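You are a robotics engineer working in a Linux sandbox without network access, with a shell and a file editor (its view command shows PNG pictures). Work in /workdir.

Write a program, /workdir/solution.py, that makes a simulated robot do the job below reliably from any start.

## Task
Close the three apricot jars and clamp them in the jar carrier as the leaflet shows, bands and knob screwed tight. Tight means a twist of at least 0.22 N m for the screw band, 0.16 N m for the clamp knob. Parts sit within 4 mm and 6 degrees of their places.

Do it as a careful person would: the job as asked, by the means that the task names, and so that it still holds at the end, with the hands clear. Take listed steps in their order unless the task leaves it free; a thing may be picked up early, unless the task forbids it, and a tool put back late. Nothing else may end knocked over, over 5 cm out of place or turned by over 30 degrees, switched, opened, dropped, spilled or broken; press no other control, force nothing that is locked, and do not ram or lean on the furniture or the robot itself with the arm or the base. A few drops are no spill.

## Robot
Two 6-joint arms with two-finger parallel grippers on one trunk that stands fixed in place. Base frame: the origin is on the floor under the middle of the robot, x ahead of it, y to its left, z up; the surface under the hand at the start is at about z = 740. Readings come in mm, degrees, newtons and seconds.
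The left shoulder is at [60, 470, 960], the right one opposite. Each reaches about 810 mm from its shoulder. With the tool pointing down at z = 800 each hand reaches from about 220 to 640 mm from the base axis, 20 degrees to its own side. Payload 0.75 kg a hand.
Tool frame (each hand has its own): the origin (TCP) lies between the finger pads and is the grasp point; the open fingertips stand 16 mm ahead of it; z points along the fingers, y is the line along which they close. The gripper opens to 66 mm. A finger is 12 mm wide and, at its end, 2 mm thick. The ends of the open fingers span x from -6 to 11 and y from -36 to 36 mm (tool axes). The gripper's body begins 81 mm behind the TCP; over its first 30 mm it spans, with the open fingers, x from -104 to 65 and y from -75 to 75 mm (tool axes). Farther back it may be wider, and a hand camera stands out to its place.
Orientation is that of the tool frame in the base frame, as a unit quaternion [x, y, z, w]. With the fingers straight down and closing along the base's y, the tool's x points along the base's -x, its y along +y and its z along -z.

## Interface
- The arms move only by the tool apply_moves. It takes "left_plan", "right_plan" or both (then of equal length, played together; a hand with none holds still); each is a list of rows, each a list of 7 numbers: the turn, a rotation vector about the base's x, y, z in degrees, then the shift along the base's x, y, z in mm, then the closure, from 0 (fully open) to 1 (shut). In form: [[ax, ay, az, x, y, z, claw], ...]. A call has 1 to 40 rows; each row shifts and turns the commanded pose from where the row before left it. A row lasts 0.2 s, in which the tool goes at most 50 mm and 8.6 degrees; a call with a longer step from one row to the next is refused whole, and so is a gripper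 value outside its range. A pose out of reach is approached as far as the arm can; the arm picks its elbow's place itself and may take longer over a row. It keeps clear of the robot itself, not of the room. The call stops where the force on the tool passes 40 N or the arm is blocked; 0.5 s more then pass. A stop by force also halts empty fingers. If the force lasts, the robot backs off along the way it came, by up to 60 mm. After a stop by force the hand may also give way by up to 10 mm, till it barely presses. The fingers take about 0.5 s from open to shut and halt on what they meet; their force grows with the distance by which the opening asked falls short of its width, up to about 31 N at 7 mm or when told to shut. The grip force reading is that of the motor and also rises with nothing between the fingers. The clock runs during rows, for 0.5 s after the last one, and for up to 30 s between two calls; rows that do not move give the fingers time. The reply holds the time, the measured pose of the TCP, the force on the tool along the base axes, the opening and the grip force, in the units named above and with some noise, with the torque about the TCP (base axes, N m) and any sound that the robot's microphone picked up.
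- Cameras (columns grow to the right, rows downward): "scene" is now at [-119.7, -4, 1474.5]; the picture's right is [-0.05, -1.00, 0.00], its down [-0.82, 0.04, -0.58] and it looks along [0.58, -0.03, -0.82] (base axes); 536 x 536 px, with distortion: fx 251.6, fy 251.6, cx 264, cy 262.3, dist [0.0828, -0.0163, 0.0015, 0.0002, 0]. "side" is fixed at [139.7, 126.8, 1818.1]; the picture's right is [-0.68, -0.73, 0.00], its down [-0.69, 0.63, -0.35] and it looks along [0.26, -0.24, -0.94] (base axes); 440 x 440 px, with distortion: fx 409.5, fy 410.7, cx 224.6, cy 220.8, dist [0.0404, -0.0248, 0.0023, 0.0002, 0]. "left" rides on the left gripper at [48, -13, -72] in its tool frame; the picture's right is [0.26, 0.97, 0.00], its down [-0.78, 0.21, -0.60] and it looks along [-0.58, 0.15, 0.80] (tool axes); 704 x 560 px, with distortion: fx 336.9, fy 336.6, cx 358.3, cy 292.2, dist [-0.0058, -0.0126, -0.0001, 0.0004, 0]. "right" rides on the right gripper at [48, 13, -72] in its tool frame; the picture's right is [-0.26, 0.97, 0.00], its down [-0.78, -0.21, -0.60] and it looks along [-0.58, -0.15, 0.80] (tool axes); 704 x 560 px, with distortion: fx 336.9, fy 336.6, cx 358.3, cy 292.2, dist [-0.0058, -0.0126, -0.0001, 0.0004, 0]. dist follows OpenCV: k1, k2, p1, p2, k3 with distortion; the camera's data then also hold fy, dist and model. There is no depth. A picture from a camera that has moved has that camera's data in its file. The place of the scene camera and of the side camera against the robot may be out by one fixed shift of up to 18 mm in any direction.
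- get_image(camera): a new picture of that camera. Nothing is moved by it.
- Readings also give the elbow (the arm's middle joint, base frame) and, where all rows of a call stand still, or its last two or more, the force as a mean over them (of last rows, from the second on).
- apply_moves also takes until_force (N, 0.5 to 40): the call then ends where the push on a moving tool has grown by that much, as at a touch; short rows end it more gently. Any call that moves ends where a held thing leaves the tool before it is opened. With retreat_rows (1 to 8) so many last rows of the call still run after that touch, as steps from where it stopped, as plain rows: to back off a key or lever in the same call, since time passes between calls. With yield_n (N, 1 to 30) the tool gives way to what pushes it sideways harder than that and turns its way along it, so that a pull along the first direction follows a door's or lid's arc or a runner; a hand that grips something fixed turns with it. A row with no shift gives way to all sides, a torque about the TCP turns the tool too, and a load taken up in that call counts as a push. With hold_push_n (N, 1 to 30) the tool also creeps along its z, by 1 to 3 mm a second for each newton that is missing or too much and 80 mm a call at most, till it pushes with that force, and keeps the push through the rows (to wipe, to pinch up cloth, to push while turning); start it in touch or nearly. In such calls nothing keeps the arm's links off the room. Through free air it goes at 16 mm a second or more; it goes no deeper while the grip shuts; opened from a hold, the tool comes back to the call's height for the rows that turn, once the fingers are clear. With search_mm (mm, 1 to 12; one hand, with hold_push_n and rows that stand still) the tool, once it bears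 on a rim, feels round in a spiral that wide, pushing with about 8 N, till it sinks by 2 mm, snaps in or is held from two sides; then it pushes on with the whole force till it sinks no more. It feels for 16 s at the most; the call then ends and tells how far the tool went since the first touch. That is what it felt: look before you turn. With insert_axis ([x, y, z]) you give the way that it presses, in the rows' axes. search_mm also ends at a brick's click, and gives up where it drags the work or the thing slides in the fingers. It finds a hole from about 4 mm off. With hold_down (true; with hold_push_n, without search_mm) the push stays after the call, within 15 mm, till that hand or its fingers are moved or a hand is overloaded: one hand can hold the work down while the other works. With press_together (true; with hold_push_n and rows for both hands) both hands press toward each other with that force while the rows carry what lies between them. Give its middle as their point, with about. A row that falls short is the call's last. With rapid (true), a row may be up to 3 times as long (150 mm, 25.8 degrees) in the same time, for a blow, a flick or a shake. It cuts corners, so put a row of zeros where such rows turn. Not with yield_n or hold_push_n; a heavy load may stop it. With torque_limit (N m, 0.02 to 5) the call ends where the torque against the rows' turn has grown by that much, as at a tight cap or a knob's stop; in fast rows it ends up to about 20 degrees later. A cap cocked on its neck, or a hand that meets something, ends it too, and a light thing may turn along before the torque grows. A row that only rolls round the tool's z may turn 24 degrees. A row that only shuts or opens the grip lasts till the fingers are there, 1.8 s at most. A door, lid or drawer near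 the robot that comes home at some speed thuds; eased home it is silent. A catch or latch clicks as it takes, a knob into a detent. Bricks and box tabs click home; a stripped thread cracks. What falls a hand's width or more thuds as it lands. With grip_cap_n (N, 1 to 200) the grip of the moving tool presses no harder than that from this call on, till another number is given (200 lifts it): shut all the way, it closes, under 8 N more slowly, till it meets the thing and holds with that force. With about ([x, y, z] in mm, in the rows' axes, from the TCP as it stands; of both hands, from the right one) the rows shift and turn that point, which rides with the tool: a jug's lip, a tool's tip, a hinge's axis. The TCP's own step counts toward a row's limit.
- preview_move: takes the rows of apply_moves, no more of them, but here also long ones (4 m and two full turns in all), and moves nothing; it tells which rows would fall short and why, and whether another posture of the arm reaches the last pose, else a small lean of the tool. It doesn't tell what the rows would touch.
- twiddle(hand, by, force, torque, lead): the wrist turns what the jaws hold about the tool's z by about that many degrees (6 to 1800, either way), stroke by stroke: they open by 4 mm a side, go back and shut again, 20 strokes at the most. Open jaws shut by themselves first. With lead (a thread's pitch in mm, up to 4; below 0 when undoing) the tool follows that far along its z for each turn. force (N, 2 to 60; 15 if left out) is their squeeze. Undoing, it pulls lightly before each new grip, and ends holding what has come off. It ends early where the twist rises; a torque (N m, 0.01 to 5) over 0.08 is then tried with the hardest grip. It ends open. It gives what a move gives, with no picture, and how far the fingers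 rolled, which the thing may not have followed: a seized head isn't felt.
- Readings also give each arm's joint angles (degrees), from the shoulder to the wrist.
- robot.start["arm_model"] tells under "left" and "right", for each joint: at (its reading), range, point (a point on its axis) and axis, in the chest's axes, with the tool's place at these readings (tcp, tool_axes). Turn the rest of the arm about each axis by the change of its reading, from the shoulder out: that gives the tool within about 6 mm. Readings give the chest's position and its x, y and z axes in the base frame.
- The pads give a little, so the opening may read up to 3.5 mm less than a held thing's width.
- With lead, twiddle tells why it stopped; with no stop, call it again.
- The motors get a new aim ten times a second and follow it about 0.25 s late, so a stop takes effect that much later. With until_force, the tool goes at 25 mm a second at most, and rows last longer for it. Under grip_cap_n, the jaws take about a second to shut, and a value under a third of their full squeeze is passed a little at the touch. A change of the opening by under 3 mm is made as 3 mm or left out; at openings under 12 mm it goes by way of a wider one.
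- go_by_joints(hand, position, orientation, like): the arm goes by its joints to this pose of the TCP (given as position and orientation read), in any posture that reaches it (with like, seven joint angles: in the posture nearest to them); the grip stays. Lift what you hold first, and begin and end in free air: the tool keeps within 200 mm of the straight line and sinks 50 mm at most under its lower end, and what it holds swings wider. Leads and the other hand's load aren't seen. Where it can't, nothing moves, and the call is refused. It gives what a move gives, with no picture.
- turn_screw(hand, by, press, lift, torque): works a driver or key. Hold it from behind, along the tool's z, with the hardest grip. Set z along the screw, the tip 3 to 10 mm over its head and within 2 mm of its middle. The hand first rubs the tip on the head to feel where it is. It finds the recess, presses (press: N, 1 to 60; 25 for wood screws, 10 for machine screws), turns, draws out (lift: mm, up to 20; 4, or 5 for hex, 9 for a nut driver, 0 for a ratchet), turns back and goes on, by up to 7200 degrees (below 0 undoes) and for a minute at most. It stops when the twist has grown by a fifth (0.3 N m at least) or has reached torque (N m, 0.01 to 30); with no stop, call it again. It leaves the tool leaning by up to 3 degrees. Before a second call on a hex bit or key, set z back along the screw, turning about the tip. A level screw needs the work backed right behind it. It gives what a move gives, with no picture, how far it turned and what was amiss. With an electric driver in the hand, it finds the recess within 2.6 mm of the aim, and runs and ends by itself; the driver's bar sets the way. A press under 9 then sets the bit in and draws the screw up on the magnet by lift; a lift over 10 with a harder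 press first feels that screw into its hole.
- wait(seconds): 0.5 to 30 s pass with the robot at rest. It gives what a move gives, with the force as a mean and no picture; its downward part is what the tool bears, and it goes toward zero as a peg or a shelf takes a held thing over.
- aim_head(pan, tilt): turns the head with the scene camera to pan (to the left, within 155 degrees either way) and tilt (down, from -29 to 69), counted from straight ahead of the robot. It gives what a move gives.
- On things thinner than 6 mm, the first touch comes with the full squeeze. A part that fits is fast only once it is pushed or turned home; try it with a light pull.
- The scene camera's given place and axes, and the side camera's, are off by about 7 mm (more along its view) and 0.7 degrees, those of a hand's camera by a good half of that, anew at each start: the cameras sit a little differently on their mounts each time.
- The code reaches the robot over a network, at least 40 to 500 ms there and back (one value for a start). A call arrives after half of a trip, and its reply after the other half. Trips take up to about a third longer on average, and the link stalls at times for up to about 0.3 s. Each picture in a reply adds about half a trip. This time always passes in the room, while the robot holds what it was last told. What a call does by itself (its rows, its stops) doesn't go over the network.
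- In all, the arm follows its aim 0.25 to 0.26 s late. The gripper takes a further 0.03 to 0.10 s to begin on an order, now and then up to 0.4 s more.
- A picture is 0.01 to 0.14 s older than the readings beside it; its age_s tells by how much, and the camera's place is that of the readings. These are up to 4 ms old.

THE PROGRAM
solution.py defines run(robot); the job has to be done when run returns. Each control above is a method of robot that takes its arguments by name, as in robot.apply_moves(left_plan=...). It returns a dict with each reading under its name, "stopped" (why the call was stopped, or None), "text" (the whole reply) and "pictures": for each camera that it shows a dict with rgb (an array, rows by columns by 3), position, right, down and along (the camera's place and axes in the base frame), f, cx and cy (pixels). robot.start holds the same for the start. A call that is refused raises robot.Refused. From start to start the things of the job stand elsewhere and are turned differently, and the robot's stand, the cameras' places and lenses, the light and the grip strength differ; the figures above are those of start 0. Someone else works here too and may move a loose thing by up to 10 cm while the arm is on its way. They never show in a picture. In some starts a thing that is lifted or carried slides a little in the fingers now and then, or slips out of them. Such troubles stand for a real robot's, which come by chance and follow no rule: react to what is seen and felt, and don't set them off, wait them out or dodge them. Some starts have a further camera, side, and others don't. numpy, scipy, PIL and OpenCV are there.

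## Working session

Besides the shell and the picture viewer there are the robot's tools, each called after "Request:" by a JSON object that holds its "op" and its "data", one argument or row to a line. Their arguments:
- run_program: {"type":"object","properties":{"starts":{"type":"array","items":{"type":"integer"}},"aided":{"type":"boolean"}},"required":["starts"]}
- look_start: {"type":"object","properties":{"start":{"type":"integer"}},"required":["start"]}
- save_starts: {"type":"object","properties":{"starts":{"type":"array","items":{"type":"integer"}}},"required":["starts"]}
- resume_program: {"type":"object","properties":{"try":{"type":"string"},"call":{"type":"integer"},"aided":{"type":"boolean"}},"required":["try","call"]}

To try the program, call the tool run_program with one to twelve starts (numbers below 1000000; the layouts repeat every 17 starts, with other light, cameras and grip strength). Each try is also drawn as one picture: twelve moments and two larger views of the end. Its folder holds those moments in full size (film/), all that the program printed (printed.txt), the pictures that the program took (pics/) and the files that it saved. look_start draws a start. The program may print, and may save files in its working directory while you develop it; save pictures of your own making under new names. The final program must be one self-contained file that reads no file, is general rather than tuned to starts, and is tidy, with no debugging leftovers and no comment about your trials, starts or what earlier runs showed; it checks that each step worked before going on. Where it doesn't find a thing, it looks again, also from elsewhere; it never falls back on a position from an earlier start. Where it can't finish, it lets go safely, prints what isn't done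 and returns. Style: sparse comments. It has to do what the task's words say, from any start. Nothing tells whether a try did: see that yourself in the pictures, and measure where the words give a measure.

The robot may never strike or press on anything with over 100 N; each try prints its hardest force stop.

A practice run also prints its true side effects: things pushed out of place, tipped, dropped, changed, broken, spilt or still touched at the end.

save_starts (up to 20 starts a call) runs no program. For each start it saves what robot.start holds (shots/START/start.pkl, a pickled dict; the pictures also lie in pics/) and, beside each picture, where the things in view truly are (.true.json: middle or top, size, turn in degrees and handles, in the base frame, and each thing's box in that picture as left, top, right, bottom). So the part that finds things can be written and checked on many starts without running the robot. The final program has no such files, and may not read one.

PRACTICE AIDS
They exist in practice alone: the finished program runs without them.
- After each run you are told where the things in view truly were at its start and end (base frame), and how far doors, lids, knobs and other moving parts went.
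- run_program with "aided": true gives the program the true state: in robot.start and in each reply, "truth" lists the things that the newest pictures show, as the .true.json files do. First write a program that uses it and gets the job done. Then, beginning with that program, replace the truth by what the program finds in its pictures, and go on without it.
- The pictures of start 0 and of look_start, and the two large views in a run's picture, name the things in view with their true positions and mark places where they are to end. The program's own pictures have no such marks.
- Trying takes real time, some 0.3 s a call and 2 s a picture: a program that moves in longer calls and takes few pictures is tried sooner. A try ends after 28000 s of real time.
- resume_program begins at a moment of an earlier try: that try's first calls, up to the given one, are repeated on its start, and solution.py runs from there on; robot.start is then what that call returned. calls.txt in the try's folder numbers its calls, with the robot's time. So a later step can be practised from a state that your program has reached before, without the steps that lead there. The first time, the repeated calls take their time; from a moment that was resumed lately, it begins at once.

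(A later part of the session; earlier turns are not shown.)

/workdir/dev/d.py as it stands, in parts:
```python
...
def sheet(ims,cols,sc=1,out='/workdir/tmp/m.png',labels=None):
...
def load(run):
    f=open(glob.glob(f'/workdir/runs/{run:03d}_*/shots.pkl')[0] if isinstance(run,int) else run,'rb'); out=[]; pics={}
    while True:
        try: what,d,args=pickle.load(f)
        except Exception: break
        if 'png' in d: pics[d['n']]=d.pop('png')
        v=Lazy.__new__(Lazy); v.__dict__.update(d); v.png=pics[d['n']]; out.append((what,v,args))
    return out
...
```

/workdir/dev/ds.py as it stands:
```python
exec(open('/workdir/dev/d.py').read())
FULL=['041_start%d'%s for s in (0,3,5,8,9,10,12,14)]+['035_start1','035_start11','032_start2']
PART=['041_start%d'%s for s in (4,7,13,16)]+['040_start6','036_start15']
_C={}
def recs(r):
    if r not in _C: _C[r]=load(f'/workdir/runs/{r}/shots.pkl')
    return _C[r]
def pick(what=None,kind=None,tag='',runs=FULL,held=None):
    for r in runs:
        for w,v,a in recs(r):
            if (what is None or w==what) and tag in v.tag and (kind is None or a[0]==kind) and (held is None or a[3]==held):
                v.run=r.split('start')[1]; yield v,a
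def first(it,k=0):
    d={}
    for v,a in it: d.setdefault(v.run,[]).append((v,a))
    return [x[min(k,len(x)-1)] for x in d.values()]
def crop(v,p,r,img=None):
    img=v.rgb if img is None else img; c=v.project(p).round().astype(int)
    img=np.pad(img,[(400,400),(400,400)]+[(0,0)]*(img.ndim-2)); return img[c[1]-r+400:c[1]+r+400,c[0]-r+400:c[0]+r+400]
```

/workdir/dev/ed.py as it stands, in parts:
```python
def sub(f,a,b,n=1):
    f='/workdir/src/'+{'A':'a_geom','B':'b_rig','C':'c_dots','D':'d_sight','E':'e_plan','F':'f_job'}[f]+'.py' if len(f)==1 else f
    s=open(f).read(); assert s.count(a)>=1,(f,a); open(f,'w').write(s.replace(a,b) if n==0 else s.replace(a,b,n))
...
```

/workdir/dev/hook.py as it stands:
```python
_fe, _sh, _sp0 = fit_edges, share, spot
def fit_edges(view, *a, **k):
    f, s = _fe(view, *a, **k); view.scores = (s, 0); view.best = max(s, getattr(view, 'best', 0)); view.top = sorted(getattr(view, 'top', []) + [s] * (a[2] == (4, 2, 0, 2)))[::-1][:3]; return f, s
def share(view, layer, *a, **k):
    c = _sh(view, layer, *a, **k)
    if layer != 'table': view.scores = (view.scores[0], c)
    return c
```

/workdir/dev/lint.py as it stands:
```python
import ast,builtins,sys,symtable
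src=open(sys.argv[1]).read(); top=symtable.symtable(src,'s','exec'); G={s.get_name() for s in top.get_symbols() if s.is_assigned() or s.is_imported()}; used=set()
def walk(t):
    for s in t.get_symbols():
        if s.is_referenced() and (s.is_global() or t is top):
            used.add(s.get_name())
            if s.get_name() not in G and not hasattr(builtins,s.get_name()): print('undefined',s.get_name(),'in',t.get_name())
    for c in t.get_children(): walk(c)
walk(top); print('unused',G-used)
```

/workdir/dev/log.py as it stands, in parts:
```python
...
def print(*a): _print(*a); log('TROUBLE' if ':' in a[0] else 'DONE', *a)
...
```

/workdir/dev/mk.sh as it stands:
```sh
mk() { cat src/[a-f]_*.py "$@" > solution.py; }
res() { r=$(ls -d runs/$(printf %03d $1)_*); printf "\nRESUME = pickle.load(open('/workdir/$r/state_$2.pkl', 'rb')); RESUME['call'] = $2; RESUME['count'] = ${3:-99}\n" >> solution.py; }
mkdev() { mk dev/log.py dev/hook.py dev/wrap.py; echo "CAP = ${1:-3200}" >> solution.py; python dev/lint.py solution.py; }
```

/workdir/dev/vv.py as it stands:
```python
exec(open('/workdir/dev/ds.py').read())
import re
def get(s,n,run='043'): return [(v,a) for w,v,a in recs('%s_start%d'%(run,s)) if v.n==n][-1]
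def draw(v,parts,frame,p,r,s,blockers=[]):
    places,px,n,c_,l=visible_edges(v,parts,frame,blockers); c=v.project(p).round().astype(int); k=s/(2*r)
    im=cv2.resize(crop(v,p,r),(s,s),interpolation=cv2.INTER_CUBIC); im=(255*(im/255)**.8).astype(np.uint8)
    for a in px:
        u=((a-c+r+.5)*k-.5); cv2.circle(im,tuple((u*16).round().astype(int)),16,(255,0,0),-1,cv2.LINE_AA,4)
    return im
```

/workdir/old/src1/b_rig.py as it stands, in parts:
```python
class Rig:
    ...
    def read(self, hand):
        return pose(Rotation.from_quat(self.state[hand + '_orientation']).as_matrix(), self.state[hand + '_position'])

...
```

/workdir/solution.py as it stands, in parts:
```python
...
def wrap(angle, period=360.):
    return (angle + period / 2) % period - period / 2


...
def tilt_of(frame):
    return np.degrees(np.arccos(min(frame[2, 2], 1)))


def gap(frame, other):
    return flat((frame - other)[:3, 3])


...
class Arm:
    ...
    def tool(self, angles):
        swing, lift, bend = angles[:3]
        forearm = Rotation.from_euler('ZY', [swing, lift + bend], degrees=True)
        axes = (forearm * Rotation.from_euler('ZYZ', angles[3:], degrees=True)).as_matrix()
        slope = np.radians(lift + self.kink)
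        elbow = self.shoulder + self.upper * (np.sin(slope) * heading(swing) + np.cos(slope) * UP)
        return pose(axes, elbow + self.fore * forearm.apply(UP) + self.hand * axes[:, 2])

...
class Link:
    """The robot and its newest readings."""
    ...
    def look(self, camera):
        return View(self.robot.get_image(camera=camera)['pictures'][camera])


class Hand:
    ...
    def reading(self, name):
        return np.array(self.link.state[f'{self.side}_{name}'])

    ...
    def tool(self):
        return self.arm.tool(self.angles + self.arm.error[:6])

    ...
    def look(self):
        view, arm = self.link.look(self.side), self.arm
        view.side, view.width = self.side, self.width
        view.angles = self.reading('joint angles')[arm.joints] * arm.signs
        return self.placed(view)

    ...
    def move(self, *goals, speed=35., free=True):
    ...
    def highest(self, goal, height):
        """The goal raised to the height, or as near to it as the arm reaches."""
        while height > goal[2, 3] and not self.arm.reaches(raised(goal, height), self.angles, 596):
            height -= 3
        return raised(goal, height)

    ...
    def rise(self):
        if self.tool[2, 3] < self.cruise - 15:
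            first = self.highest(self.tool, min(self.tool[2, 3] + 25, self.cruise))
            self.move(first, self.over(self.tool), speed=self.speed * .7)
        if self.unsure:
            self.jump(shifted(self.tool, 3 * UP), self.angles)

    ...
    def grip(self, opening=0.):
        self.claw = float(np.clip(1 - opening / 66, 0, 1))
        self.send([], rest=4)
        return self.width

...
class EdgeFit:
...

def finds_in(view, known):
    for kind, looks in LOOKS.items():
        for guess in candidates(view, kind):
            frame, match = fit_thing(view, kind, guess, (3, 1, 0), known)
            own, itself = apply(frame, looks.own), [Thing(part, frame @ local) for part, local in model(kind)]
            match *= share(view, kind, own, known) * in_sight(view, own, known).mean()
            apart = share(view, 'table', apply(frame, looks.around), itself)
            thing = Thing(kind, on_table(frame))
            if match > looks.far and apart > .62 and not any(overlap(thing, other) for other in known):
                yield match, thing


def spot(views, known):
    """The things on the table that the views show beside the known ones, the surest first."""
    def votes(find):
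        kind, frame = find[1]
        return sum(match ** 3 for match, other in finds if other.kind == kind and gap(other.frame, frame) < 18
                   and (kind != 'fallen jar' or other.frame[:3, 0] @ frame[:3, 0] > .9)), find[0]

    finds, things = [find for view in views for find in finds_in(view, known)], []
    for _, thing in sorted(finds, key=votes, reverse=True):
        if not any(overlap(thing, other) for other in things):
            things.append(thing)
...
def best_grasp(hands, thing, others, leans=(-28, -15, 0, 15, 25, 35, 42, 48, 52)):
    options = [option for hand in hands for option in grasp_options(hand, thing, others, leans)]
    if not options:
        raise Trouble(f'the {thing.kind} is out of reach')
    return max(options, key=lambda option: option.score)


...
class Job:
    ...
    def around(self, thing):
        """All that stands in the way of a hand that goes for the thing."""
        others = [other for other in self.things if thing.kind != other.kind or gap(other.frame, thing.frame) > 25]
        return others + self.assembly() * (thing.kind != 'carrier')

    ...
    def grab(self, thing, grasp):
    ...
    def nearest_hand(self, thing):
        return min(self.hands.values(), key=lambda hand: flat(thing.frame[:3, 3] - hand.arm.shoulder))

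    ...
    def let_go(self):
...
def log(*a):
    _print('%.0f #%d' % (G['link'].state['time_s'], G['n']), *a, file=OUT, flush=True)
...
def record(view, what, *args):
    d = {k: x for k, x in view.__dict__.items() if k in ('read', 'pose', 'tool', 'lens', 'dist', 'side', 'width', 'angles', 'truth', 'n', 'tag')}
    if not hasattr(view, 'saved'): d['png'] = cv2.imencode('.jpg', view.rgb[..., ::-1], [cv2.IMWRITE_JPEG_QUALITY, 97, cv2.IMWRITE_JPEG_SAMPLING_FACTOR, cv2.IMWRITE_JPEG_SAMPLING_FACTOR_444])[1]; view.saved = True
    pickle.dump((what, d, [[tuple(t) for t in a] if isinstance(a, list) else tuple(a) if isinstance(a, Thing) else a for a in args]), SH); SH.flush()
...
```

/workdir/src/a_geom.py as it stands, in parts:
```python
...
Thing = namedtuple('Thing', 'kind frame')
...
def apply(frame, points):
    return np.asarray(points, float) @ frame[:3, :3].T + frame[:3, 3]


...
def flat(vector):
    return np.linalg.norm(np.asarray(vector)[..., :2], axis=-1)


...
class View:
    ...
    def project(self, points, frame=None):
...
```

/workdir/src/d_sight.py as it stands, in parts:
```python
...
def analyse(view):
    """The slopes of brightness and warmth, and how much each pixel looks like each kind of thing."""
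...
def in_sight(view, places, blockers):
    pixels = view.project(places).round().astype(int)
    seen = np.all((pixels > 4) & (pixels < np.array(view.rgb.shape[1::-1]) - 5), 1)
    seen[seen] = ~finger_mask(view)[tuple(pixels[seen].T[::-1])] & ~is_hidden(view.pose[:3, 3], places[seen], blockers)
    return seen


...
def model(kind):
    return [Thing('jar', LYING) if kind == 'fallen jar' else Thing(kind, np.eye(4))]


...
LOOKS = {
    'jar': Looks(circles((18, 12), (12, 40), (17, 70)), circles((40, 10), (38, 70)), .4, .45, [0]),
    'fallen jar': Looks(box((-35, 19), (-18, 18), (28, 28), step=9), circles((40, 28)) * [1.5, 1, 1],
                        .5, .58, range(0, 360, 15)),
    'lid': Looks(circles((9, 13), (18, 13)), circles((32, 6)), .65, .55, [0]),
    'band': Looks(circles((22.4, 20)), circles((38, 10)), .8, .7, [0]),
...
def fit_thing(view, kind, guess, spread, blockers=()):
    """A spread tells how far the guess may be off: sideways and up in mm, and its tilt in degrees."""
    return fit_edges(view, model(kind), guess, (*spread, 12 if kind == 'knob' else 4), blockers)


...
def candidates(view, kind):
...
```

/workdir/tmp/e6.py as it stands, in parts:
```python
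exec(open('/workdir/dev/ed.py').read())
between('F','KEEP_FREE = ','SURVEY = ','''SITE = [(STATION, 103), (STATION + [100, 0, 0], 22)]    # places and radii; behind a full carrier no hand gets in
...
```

```bash
cd /workdir; cat > dev/trace.py <<'E'
_c2 = Link.call
def _traced(self, name, **a):
    r = _c2(self, name, **a)
    side = a.get('hand') or ('left' if 'left_plan' in a else 'right'); h = G['job'].hands[side]
    names = [f.name for f in traceback.extract_stack()[-7:-1] if not f.name.startswith('_')]
    log('>', G['c'], side[0], '/'.join(names[-3:]), h.tool[:3, 3], 'tilt %.1f' % (180 - tilt_of(h.tool)), 'w', h.width, 'F', h.reading('contact_force'), 'g', h.reading('grasp_force'), r['stopped'] or '', 'heard' in r['text'] and 'HEARD' or '')
    return r
Link.call = _traced
E
. dev/mk.sh; mkdev; cat dev/trace.py >> solution.py; res 46 524 1 2>&1 | head; ls -d runs/046_* | head -3; tail -3 solution.py
```

```text
undefined RESUME in _init
undefined RESUME in _jinit
undefined RESUME in _rest
unused {'_sp0', 'CAP', '_', '_st', 'sys', 'as_things'}
runs/046_start18
runs/046_start19
runs/046_start21
runs/046_start30
runs/046_start31
runs/046_start4/state_524.pkl', 'rb')); RESUME['call'] = 524; RESUME['count'] = 1
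```

```bash
cd /workdir; cat > dev/mk.sh <<'E'
mk() { cat src/[a-f]_*.py "$@" > solution.py; }
res() { printf "\nRESUME = pickle.load(open('/workdir/runs/$1/state_$2.pkl', 'rb')); RESUME['call'] = $2; RESUME['count'] = ${3:-99}\n" >> solution.py; }
mkdev() { mk dev/log.py dev/hook.py dev/wrap.py; echo "CAP = ${1:-3200}" >> solution.py; python dev/lint.py solution.py; }
E
. dev/mk.sh; mkdev >/dev/null; cat dev/trace.py >> solution.py; res 046_start30 524 1; tail -2 solution.py
```

```text
RESUME = pickle.load(open('/workdir/runs/046_start30/state_524.pkl', 'rb')); RESUME['call'] = 524; RESUME['count'] = 1
```

Request:
{"op": "resume_program", "data": {
  "try": "046_start30",
  "call": 524,
  "aided": true
}}

```text
start 30: the program ran to its end; ended at 958 s after 40 calls; force stops 0; side effects: none; picture: runs/047_start30/film.png
truly, at the start (base frame, mm): jar carrier middle [574.0, 80.0, 806.0], turned -78.0 degrees; apricot jar middle [375.0, 134.0, 785.0], turned 30.0 degrees; sealing lid middle [426.0, 236.0, 746.0], turned -154.0 degrees; apricot jar middle [260.0, 304.0, 785.0], turned -6.0 degrees; sealing lid middle [652.0, -87.0, 746.0], turned -68.0 degrees; apricot jar middle [535.0, 578.0, 785.0], turned -50.0 degrees; sealing lid middle [690.0, -174.0, 746.0], turned 169.0 degrees; clamp star middle [647.0, 342.0, 748.0], turned -5.0 degrees; screw band middle [314.0, -294.0, 750.0], turned 20.0 degrees; screw band middle [546.0, -218.0, 750.0], turned -178.0 degrees; screw band middle [407.0, -92.0, 750.0], turned 99.0 degrees; clamp knob middle [536.0, -354.0, 754.0], turned -89.0 degrees
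truly, at the end (base frame, mm): jar carrier middle [301.0, 4.0, 806.0], turned -89.0 degrees; apricot jar middle [274.0, 48.0, 793.0], turned 15.0 degrees; sealing lid middle [353.0, 3.0, 838.0], turned -121.0 degrees; apricot jar middle [353.0, 4.0, 793.0], turned 33.0 degrees; sealing lid middle [277.0, -41.0, 838.0], turned -40.0 degrees; apricot jar middle [277.0, -41.0, 793.0], turned 179.0 degrees; sealing lid middle [274.0, 48.0, 838.0], turned -97.0 degrees; clamp star middle [647.0, 342.0, 748.0], turned -5.0 degrees; screw band middle [353.0, 4.0, 844.0], turned -14.0 degrees; screw band middle [546.0, -218.0, 750.0], turned -178.0 degrees; screw band middle [274.0, 48.0, 844.0], turned -129.0 degrees; clamp knob middle [536.0, -354.0, 754.0], turned -89.0 degrees
The jars are closed and clamped.
```

```bash
cd /workdir; tail -28 runs/047_start30/out.txt | cut -c1-200; grep -n "" runs/047_start30/calls.txt | tail -22
```

```text
924 #5 > 541 r offer/move/send [279.6  47.7 910.4] tilt 0.3 w 52.8 F [ 6.7 17.4 -0.4] g 33.1  
924 #6 m band offer [-0.3  0.1 -0.   0.1  0.8  0. ] [100. 100.]
926 #6 > 543 r offer/move/send [279.3  46.  872.7] tilt 0.5 w 52.8 F [-0.7 -0.8  3.4] g 32.7  
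926 #7 m band offer [ 0.   0.1 -0.1 -0.  -0.3  0. ] [100. 100.]
928 #7 > 545 r settle/nudge/send [278.8  46.4 867.3] tilt 0.6 w 52.8 F [ -7.8 -16.7  -0.2] g 32.1  
930 #7 > 546 r settle/nudge/send [279.2  48.1 872. ] tilt 0.3 w 52.8 F [ 6.5 14.  -3.3] g 33.3  
932 #7 > 547 r settle/nudge/send [278.3  47.5 869.8] tilt 0.1 w 52.8 F [1.2 3.9 2.5] g 32.8  
934 #7 > 548 r settle/nudge/send [279.3  46.9 871.3] tilt 0.3 w 52.8 F [-1.5 -4.2 -1.4] g 32.8  
935 #7 > 549 r settle/nudge/send [278.7  47.7 869.3] tilt 0.1 w 52.8 F [1.2 3.8 2.4] g 32.9  
937 #7 > 550 r settle/nudge/send [278.5  47.3 869.3] tilt 0.2 w 52.8 F [ 0.6  2.7 -1.8] g 32.6  
939 #7 > 551 r lower/nudge/send [278.8  46.9 865.3] tilt 0.2 w 52.8 F [1.5 5.5 3.6] g 33.5  
940 #7 > 552 r lower/nudge/send [278.7  47.2 862.8] tilt 0.1 w 52.8 F [-0.1  1.6  3.1] g 33.0  
942 #7 > 553 r lower/nudge/send [279.1  47.2 861.2] tilt 0.2 w 52.8 F [-0.3  1.5  4.1] g 33.5  
944 #7 > 554 r lower/nudge/send [278.3  47.1 858. ] tilt 0.2 w 52.8 F [1.  3.2 2.9] g 33.2  
945 #7 > 555 r lower/nudge/send [277.6  45.8 853.2] tilt 0.1 w 52.8 F [ -4.9 -15.5   0. ] g 33.1  
946 #7 > 556 r put_on/release/send [277.5  45.4 853.2] tilt 0.2 w 52.8 F [ 7.2 20.3  1.7] g 32.6  
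948 #7 > 557 r release/grip/send [277.1  44.7 853.4] tilt 0.0 w 64.8 F [-1.6 -1.9 -3.5] g 0.2  
950 #7 > 558 r rise/move/send [276.6  44.4 932. ] tilt 0.4 w 64.8 F [ 0.7  2.2 -6.7] g 0.1  
951 #7 > 559 r inspect/grip/send [276.7  44.3 932.9] tilt 0.4 w 64.8 F [ 1.4  1.2 -5.6] g 0.0  
953 #7 > 560 r travel/move/send [277.6  45.9 928.9] tilt 0.2 w 64.8 F [ -4.4 -10.   -0.9] g 0.1  
953 #8 c fit/find_in_carrier/inspect [-0.   0.  -0.2 -0.   0.1  0. ] 81
953 #8 m band fit/inspect [ 0.3  0.1 -0.1  0.3  0.1 -0. ] [93.  86.2]
953 #8 sits band [ 0.3  0.1  5.9  0.3  0.1 -0. ] 
954 #8 > 562 r let_go/release/send [277.8  46.2 932.2] tilt 0.1 w 64.8 F [ -6.1 -14.3  -4.3] g 0.0  
956 #8 > 563 r release/grip/send [277.7  46.3 932.3] tilt 0.2 w 64.8 F [1.2 2.4 1.6] g 0.1  
958 #8 > 564 r let_go/park/jump [ 290.2 -433.6 1010.4] tilt 0.3 w 64.8 F [8.4 1.1 3.6] g 0.2  
958 #8 DONE The jars are closed and clamped.
958 #8 end cpu 3 MB 179
543:543 926.5 s apply_moves
544:544 926.7 s get_image
545:545 928.5 s apply_moves
546:546 930.2 s apply_moves
547:547 931.9 s apply_moves
548:548 933.6 s apply_moves
549:549 935.2 s apply_moves
550:550 936.9 s apply_moves
551:551 938.6 s apply_moves
552:552 940.3 s apply_moves
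553:553 942.0 s apply_moves
554:554 943.6 s apply_moves
555:555 945.3 s apply_moves
556:556 946.4 s apply_moves
557:557 948.1 s apply_moves
558:558 949.9 s apply_moves
559:559 951.4 s apply_moves
560:560 952.7 s apply_moves
561:561 952.9 s get_image
562:562 954.1 s apply_moves
563:563 955.7 s apply_moves
564:564 958.1 s go_by_joints
```

```bash
cd /workdir; grep -n -E "SOUND|force" runs/046_*/out.txt | cut -c1-200; python -c "
from PIL import Image
im=Image.open('runs/046_start30/film/09_952s.png'); print(im.size)"; sed -n 535,562p runs/046_start30/calls.txt | tr '\n' ';'; echo; sed -n 535,562p runs/047_start30/calls.txt | tr '\n' ';'
```

```text
runs/046_start19/out.txt:13:239 #51 force 1 pick/rise/move/_send2 stopped in row 8 (left hand): the held thing left the tool; the commanded pose is now the 
runs/046_start25/out.txt:34:538 #97 force 1 pick/rise/move/_send2 stopped in row 7 (left hand): the held thing left the tool; the commanded pose is now the 
runs/046_start25/out.txt:75:877 #143 force 5 pick/rise/move/_send2 stopped in row 8 (right hand): the held thing left the tool; the commanded pose is now the
runs/046_start4/out.txt:14:213 #40 force 4 station_carrier/carry_carrier/move/_send2 stopped in row 7 (right hand): the held thing left the tool; the commanded pose is now the
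runs/046_start4/out.txt:164:1500 #162 SOUND heard: thud
runs/046_start4/out.txt:165:1500 #162 force 8 pick/rise/move/_send2 stopped in row 10 (left hand): the held thing left the tool; the commanded pose is now the
(640, 400)
535 912.3 s apply_moves;536 913.9 s apply_moves;537 915.6 s apply_moves;538 918.7 s apply_moves;539 918.8 s get_image;540 924.9 s apply_moves;541 925.1 s get_image;542 926.5 s apply_moves;543 926.7 s get_image;544 928.5 s apply_moves;545 928.7 s get_image;546 930.6 s apply_moves;547 932.2 s apply_moves;548 933.9 s apply_moves;549 935.6 s apply_moves;550 937.3 s apply_moves;551 939.0 s apply_moves;552 940.7 s apply_moves;553 942.3 s apply_moves;554 944.0 s apply_moves;555 945.7 s apply_moves;556 947.3 s apply_moves;557 948.4 s apply_moves;558 950.1 s apply_moves;559 951.9 s apply_moves;560 953.4 s apply_moves;561 954.7 s apply_moves;562 954.9 s get_image;
535 912.0 s apply_moves;536 913.6 s apply_moves;537 916.7 s apply_moves;538 916.9 s get_image;539 922.9 s apply_moves;540 923.0 s get_image;541 924.5 s apply_moves;542 924.7 s get_image;543 926.5 s apply_moves;544 926.7 s get_image;545 928.5 s apply_moves;546 930.2 s apply_moves;547 931.9 s apply_moves;548 933.6 s apply_moves;549 935.2 s apply_moves;550 936.9 s apply_moves;551 938.6 s apply_moves;552 940.3 s apply_moves;553 942.0 s apply_moves;554 943.6 s apply_moves;555 945.3 s apply_moves;556 946.4 s apply_moves;557 948.1 s apply_moves;558 949.9 s apply_moves;559 951.4 s apply_moves;560 952.7 s apply_moves;561 952.9 s get_image;562 954.1 s apply_moves;
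```

View /workdir/runs/046_start30/film/09_952s.png

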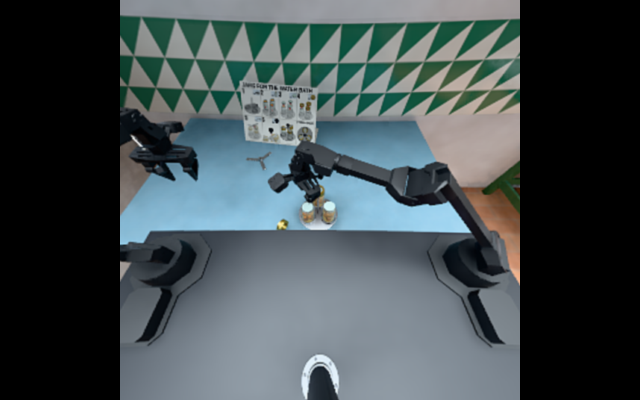

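```bash
cd /workdir; sed -n 1,45p runs/046_start30/out.txt | cut -c1-170; cat dev/sp.py
```

```text
0 #0 setting up the carrier call 0
46 #14 found [566.8 101.5] 13 [[40.2 32.2 30.7]]
82 #26 cal [11] [578.7  71.9] -109.0
82 #26 stock b(408,-96) l(652,-95) b(543,-223) l(692,-182) b(314,-297) s(652,317) k(530,-359) l(432,229) f(573,576) j(378,127) j(266,297)
101 #28 c station_carrier/carry_carrier/grab [ 0.   1.1  0.   0.3 -0.  -0.1] 62
154 #29 c prepare/station_carrier/inspect [ 3.8 -6.5  0.3 -0.2 -0.2 12.9] 86
165 #31 c station_carrier/turn_carrier/grab [-0.2  1.7 -0.2  0.1  0.   0.1] 83
194 #32 c prepare/station_carrier/inspect [-0.7  0.  -0.2 -0.   0.   0.1] 83
238 #46 cal [11, 14] [303.7   0. ] -119.7
238 #46 setting on jar 1 call 146
247 #47 c <lambda>/fit/inspect [ 0.6 -1.3  0.9  0.2  0.2 -0.1] 90
255 #49 m jar fit/pick/grab [-0.2  0.   0.2  0.  -0.  -0. ] [77.3 73.1]
269 #50 m jar pick [-0.3 -1.   0.7  0.2 -0.6 -0. ] [ 90.4 100. ]
274 #51 c fit/put_on/offer [ 0.5  0.5  0.7  0.3 -0.   0. ] 84
276 #52 m jar offer [-0.  -0.1  0.1 -0.1 -0.1 -0. ] [ 87.1 100. ]
278 #53 m jar offer [-0.1  0.  -0.   0.1  0.1 -0. ] [ 88.1 100. ]
305 #54 c fit/find_in_carrier/inspect [ 0.   0.3  0.5  0.2 -0.  -0. ] 87
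305 #54 m jar fit/inspect [ 0.4 -0.3 -0.7  0.3  1.1  0. ] [86.8 93.4]
305 #54 sits jar [ 0.4 -0.3 -0.7  0.3  1.1  0. ] 
305 #54 setting on jar 2 call 186
310 #55 c <lambda>/fit/inspect [-0.2  0.3  0.1 -0.1 -0.4  0.1] 86
316 #57 m jar fit/pick/grab [-0.5  0.   0.7 -0.  -0.   0. ] [72.4 80.2]
330 #58 m jar pick [ 0.  -1.3  0.7  0.2 -0.5 -0. ] [ 88.5 100. ]
333 #59 c fit/put_on/offer [ 0.3  0.  -0.4 -0.2 -0.2  0. ] 85
336 #60 m jar offer [-0.  0.  0.  0.  0. -0.] [ 83. 100.]
338 #61 m jar offer [ 0.  -0.1 -0.  -0.   0.  -0. ] [ 84.7 100. ]
366 #62 c fit/find_in_carrier/inspect [ 0.2 -0.1 -0.2 -0.1 -0.4 -0.1] 88
366 #62 m jar fit/inspect [ 0.6 -0.4 -0.5  0.2  0.5 -0. ] [87.5 96.7]
366 #62 sits jar [ 0.6 -0.4 -0.5  0.2  0.5 -0. ] 
366 #62 setting on jar 3 call 226
376 #64 NONE fallen jar shift/pick/grab [24.3  0. ]
376 #64 TROUBLE setting on jar 3: the fallen jar is not where it was
427 #78 found [304.6   1. ] 0 [[68.  42.6 41.1]]
427 #78 stock l(653,-94) b(544,-223) s(650,317) l(690,-181) b(410,-95) l(431,230) k(531,-359) b(311,-296) f(572,574)
427 #78 setting on jar 3 call 266
464 #80 NONE fallen jar shift/pick/grab [28.6  0. ]
464 #80 TROUBLE setting on jar 3: the fallen jar is not where it was
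520 #94 found [304.7  -0.2] 0 [[71.  70.9 70.6]]
520 #94 stock b(410,-95) l(653,-94) l(689,-180) b(544,-222) s(650,317) k(532,-359) l(430,230) b(311,-295) j(544,570)
520 #94 setting on jar 3 call 308
540 #95 c <lambda>/fit/inspect [-0.  -1.   0.8  0.  -0.1  0.4] 83
549 #97 m jar fit/pick/grab [-1.  -0.5  2.3  0.   0.  -0. ] [59.7 88.2]
563 #98 m jar pick [ 0.7 -0.5  0.1  0.8  0.1 -0. ] [ 84.8 100. ]
570 #99 c fit/put_on/offer [ 0.4 -0.6  0.5 -0.2  0.1 -0. ] 85
572 #100 m jar offer [ 0.1 -0.   0.1 -0.  -0.1 -0. ] [ 85.9 100. ]
exec(open('/workdir/dev/ds.py').read())
def truth_things(vs):
    T=[]
    for v in vs:
        for t,raw in zip(as_things(v.truth),[x for x in v.truth if x['name'].split()[-1] in SHAPES]):
            if raw['tilt']>45 and t.kind=='jar': t=Thing('fallen '+t.kind,upright([*raw['centre'][:2],raw['foot_top_z'][0]],raw['yaw']))
            T=[o for o in T if gap(o.frame,t.frame)>20]+[t]
    return T
_fi=finds_in
def finds_in(v,k):
    r=list(_fi(v,k)); FOUND.extend(r); return r
R=[]
for r in (sys.argv[1:] or FULL+PART):
    A=[(v,a) for v,a in pick('spot',None,'survey',[r])]
    N=12 if r<'042' else 14
    for i in range(0,min(len(A),4*N if 'start7' in r else 2*N),N):
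        vs=[v for v,a in A[i:i+N]]; known=[Thing(*h) for h in A[i][1][0]]; t0=time.time()
        T=[t for t in truth_things(vs) if t.kind!='carrier' and t.frame[2,3]<745]; FOUND=[]; F=spot(vs,known); o=[]; spot.found=[(sum(m2**3 for m2,x2 in FOUND if x2.kind==x.kind and gap(x2.frame,x.frame)<18),x,m) for m,x in FOUND]
        best=lambda t:max(m for m,x,v in spot.found if x is t)
        for t in T:
            c=[f for f in F if f.kind==t.kind and gap(f.frame,t.frame)<25]
            n=sum(x.kind==t.kind and gap(x.frame,t.frame)<25 for m,x,v in spot.found)
            rival=max([m for m,x,v in spot.found if x.kind!=t.kind and overlap(x,t)]+[0])
            if not c: o.append('MISS %s %s'%(t.kind,t.frame[:2,3].round()))
            else:
                R.append((t.kind,best(c[0]),n,gap(c[0].frame,t.frame),rival))
                if rival>best(c[0])*.6: o.append('close %s %.2f %.2f'%(t.kind,best(c[0]),rival))
        for f in F:
            if not any(f.kind==t.kind and gap(f.frame,t.frame)<25 for t in T): o.append('EXTRA %s %s %.2f'%(f.kind,f.frame[:2,3].round(),best(f)))
        print(r[9:],i,len(T),*o,end=' | ',flush=True)
        for v in vs: v.__dict__.pop('rgb')
np.set_printoptions(precision=2)
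for k in LOOKS:
    A=np.array([x[1:] for x in R if x[0]==k])
    if len(A): print(k,len(A),'match,n,gap,rival',*np.quantile(A,[0,.1,.5,1],0).T)
```

```bash
cd /workdir; cat > tmp/a.py <<'E'
exec(open('/workdir/dev/vv.py').read())
ims=[];p=np.array([541,572,780.])
A=[(v,a) for w,v,a in recs('046_start30') if w=='spot' and (v.n<=14 or 63<=v.n<=78)]
for v,a in A:
    px=v.project(p)
    if 0<px[0]<704 and 0<px[1]<560:
        known=[Thing(*h) for h in a[0]]
        r=[]
        for kind in ('jar','fallen jar'):
            for g in candidates(v,kind):
                if flat(g[:3,3]-p)<70:
                    f,m=fit_thing(v,kind,g,(3,1,0),known); own=apply(f,LOOKS[kind].own); itself=[Thing(part,f@l) for part,l in model(kind)]
                    r.append((kind[0],f[:2,3].round(),round(m,2),round(float(share(v,kind,own,known)),2),round(in_sight(v,own,known).mean(),2),round(float(share(v,'table',apply(f,LOOKS[kind].around),itself)),2)))
        print(v.n,px.round(),r)
        ims.append(np.hstack([crop(v,p,90),np.dstack([crop(v,p,90,analyse(v)['table'])*255]*3)]))
sheet(ims,3,1.)
E
python tmp/a.py
```

```text
1 [389. 313.] [('j', array([547., 571.]), np.float64(0.73), 1.0, np.float64(1.0), 0.85), ('f', array([550., 572.]), np.float64(0.47), 1.0, np.float64(1.0), 1.0), ('f', array([566., 574.]), np.float64(0.64), 1.0, np.float64(1.0), 0.73), ('f', array([574., 577.]), np.float64(0.63), 1.0, np.float64(1.0), 0.73), ('f', array([563., 574.]), np.float64(0.53), 1.0, np.float64(1.0), 0.69)]
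2 [416. 236.] [('j', array([549., 574.]), np.float64(0.5), 0.98, np.float64(1.0), 0.87), ('f', array([561., 586.]), np.float64(0.41), 0.92, np.float64(1.0), 1.0), ('f', array([554., 579.]), np.float64(0.35), 0.92, np.float64(1.0), 1.0)]
5 [476. 343.] []
7 [692. 351.] []
11 [676. 307.] []
63 [378.  80.] [('j', array([541., 570.]), np.float64(0.55), 1.0, np.float64(1.0), 1.0), ('f', array([541., 588.]), np.float64(0.2), 0.86, np.float64(1.0), 1.0), ('f', array([546., 577.]), np.float64(0.19), 0.8, np.float64(1.0), 1.0)]
65 [399. 340.] [('j', array([545., 571.]), np.float64(0.67), 1.0, np.float64(1.0), 0.85), ('f', array([548., 571.]), np.float64(0.53), 1.0, np.float64(1.0), 1.0), ('f', array([564., 574.]), np.float64(0.57), 1.0, np.float64(1.0), 0.73), ('f', array([573., 575.]), np.float64(0.65), 1.0, np.float64(1.0), 0.73), ('f', array([562., 573.]), np.float64(0.53), 1.0, np.float64(1.0), 0.69)]
66 [388. 249.] [('j', array([548., 572.]), np.float64(0.48), 0.93, np.float64(1.0), 0.85), ('f', array([550., 576.]), np.float64(0.24), 0.92, np.float64(1.0), 1.0), ('f', array([561., 582.]), np.float64(0.36), 0.92, np.float64(1.0), 1.0)]
69 [472. 332.] []
70 [701. 177.] [('f', array([546., 570.]), np.float64(0.23), 0.96, np.float64(0.83), 1.0), ('f', array([545., 570.]), np.float64(0.3), 1.0, np.float64(0.57), 1.0)]
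```

```bash
cd /workdir; cp -r src old/src_046; cat dev/ed.py; cat > tmp/e.py <<'E'
exec(open('/workdir/dev/ed.py').read())
sub('D','''    def votes(find):
        kind, frame = find[1]
        return sum(match ** 3 for match, other in finds if other.kind == kind and gap(other.frame, frame) < 18
                   and (kind != 'fallen jar' or other.frame[:3, 0] @ frame[:3, 0] > .9)), find[0]

    finds, things = [find for view in views for find in finds_in(view, known)], []
    for _, thing in sorted(finds, key=votes, reverse=True):
''','''    def votes(find):
        return sum(max([0, *(match ** 3 for match, other in seen if is_same(find[1], other))]) for seen in finds), find[0]

    finds, things = [list(finds_in(view, known)) for view in views], []
    for _, thing in sorted(sum(finds, []), key=votes, reverse=True):
''')
sub('D','''def finds_in(view, known):''','''def is_same(thing, other):
    aligned = thing.kind != 'fallen jar' or thing.frame[:3, 0] @ other.frame[:3, 0] > .9
    return thing.kind == other.kind and gap(thing.frame, other.frame) < 18 and aligned


def finds_in(view, known):''')
E
python tmp/e.py; cat > dev/drop.py <<'E'
def _drops(self):
    yield 'prepare', self.prepare, ()
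    def drop(kind, k):
        found = [t for t in self.things if t.kind == kind and not any(gap(t.frame, d) < 60 for d in G.setdefault('done', []))]
        if not found: return
        try:
            thing = min(found, key=lambda t: flat(t.frame[:3, 3] - self.nearest_hand(t).arm.shoulder))
            grasp = best_grasp(self.hands.values(), thing, self.around(thing)); hand = grasp.hand
            self.grab(thing, grasp); h = 90 + 80 * np.random.default_rng(int(thing.frame[0, 3])).random()
            hand.move(hand.highest(hand.tool, hand.tool[2, 3] + h), speed=17.); hand.load = None
            hand.grip(hand.width + 4); hand.grip(66); hand.rise(); v = hand.look(); record(v, 'spot', []); G['done'].append(thing.frame)
            for t in v.truth:
                if t['name'].endswith(kind) and flat(np.array(t['centre']) - thing.frame[:3, 3]) < 110: log('drop', kind, round(h), 'lean', grasp.lean, 'tilt', t['tilt'], 'z', t['foot_top_z'], 'moved', round(flat(np.array(t['centre']) - thing.frame[:3, 3])))
        except Trouble as t: log('skip', kind, t); self.let_go()
    for kind, n in (('knob', 1), ('band', 3), ('lid', 2)):
        for k in range(n): yield 'drop', drop, (kind, k)
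    yield 'stock', self.take_stock, ()
_steps = _drops
E
. dev/mk.sh; mkdev; cat dev/drop.py >> solution.py; timeout 500 python dev/sp.py 046_start30 046_start4 046_start25 046_start19 043_start7 2>&1 | tail -12
```

```text
def sub(f,a,b,n=1):
    f='/workdir/src/'+{'A':'a_geom','B':'b_rig','C':'c_dots','D':'d_sight','E':'e_plan','F':'f_job'}[f]+'.py' if len(f)==1 else f
    s=open(f).read(); assert s.count(a)>=1,(f,a); open(f,'w').write(s.replace(a,b) if n==0 else s.replace(a,b,n))
def between(f,a,b,new):
    f='/workdir/src/'+{'A':'a_geom','B':'b_rig','C':'c_dots','D':'d_sight','E':'e_plan','F':'f_job'}[f]+'.py' if len(f)==1 else f
    s=open(f).read(); i=s.index(a); j=s.index(b,i) if b else len(s); open(f,'w').write(s[:i]+new+s[j:])
undefined RESUME in _init
undefined RESUME in _jinit
undefined RESUME in _rest
unused {'_sp0', 'as_things', '_st', 'CAP', 'sys', '_'}
30 0 11 close jar 0.50 0.67 | 30 14 9 close jar 0.39 0.76 | 4 0 11 | 4 14 11 | 25 0 11 | 25 14 10 | 19 0 11 | 19 14 11 | 7 0 11 | 7 14 11 close jar 0.85 0.68 | 7 28 2 | jar 25 match,n,gap,rival [0.2  0.37 0.68 1.45] [2. 2. 4. 5.] [ 0.67  1.53  4.54 13.9 ] [0.   0.   0.13 0.76]
fallen jar 2 match,n,gap,rival [0.24 0.26 0.33 0.42] [1.  1.1 1.5 2. ] [4.29 4.36 4.63 4.97] [0.07 0.07 0.08 0.08]
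lid 30 match,n,gap,rival [2.   3.   3.88 6.  ] [2. 3. 4. 6.] [0.22 1.65 2.62 8.7 ] [0. 0. 0. 0.]
band 30 match,n,gap,rival [0.67 1.74 3.   5.7 ] [1.  1.9 3.  6. ] [1.03 1.52 3.07 6.85] [0. 0. 0. 0.]
knob 11 match,n,gap,rival [0.89 1.33 1.85 2.51] [1. 2. 3. 4.] [1.63 1.89 4.   7.55] [0. 0. 0. 0.]
star 11 match,n,gap,rival [1.93 2.41 3.32 4.31] [2. 3. 4. 5.] [ 1.23  2.35  3.24 11.01] [0. 0. 0. 0.]
```

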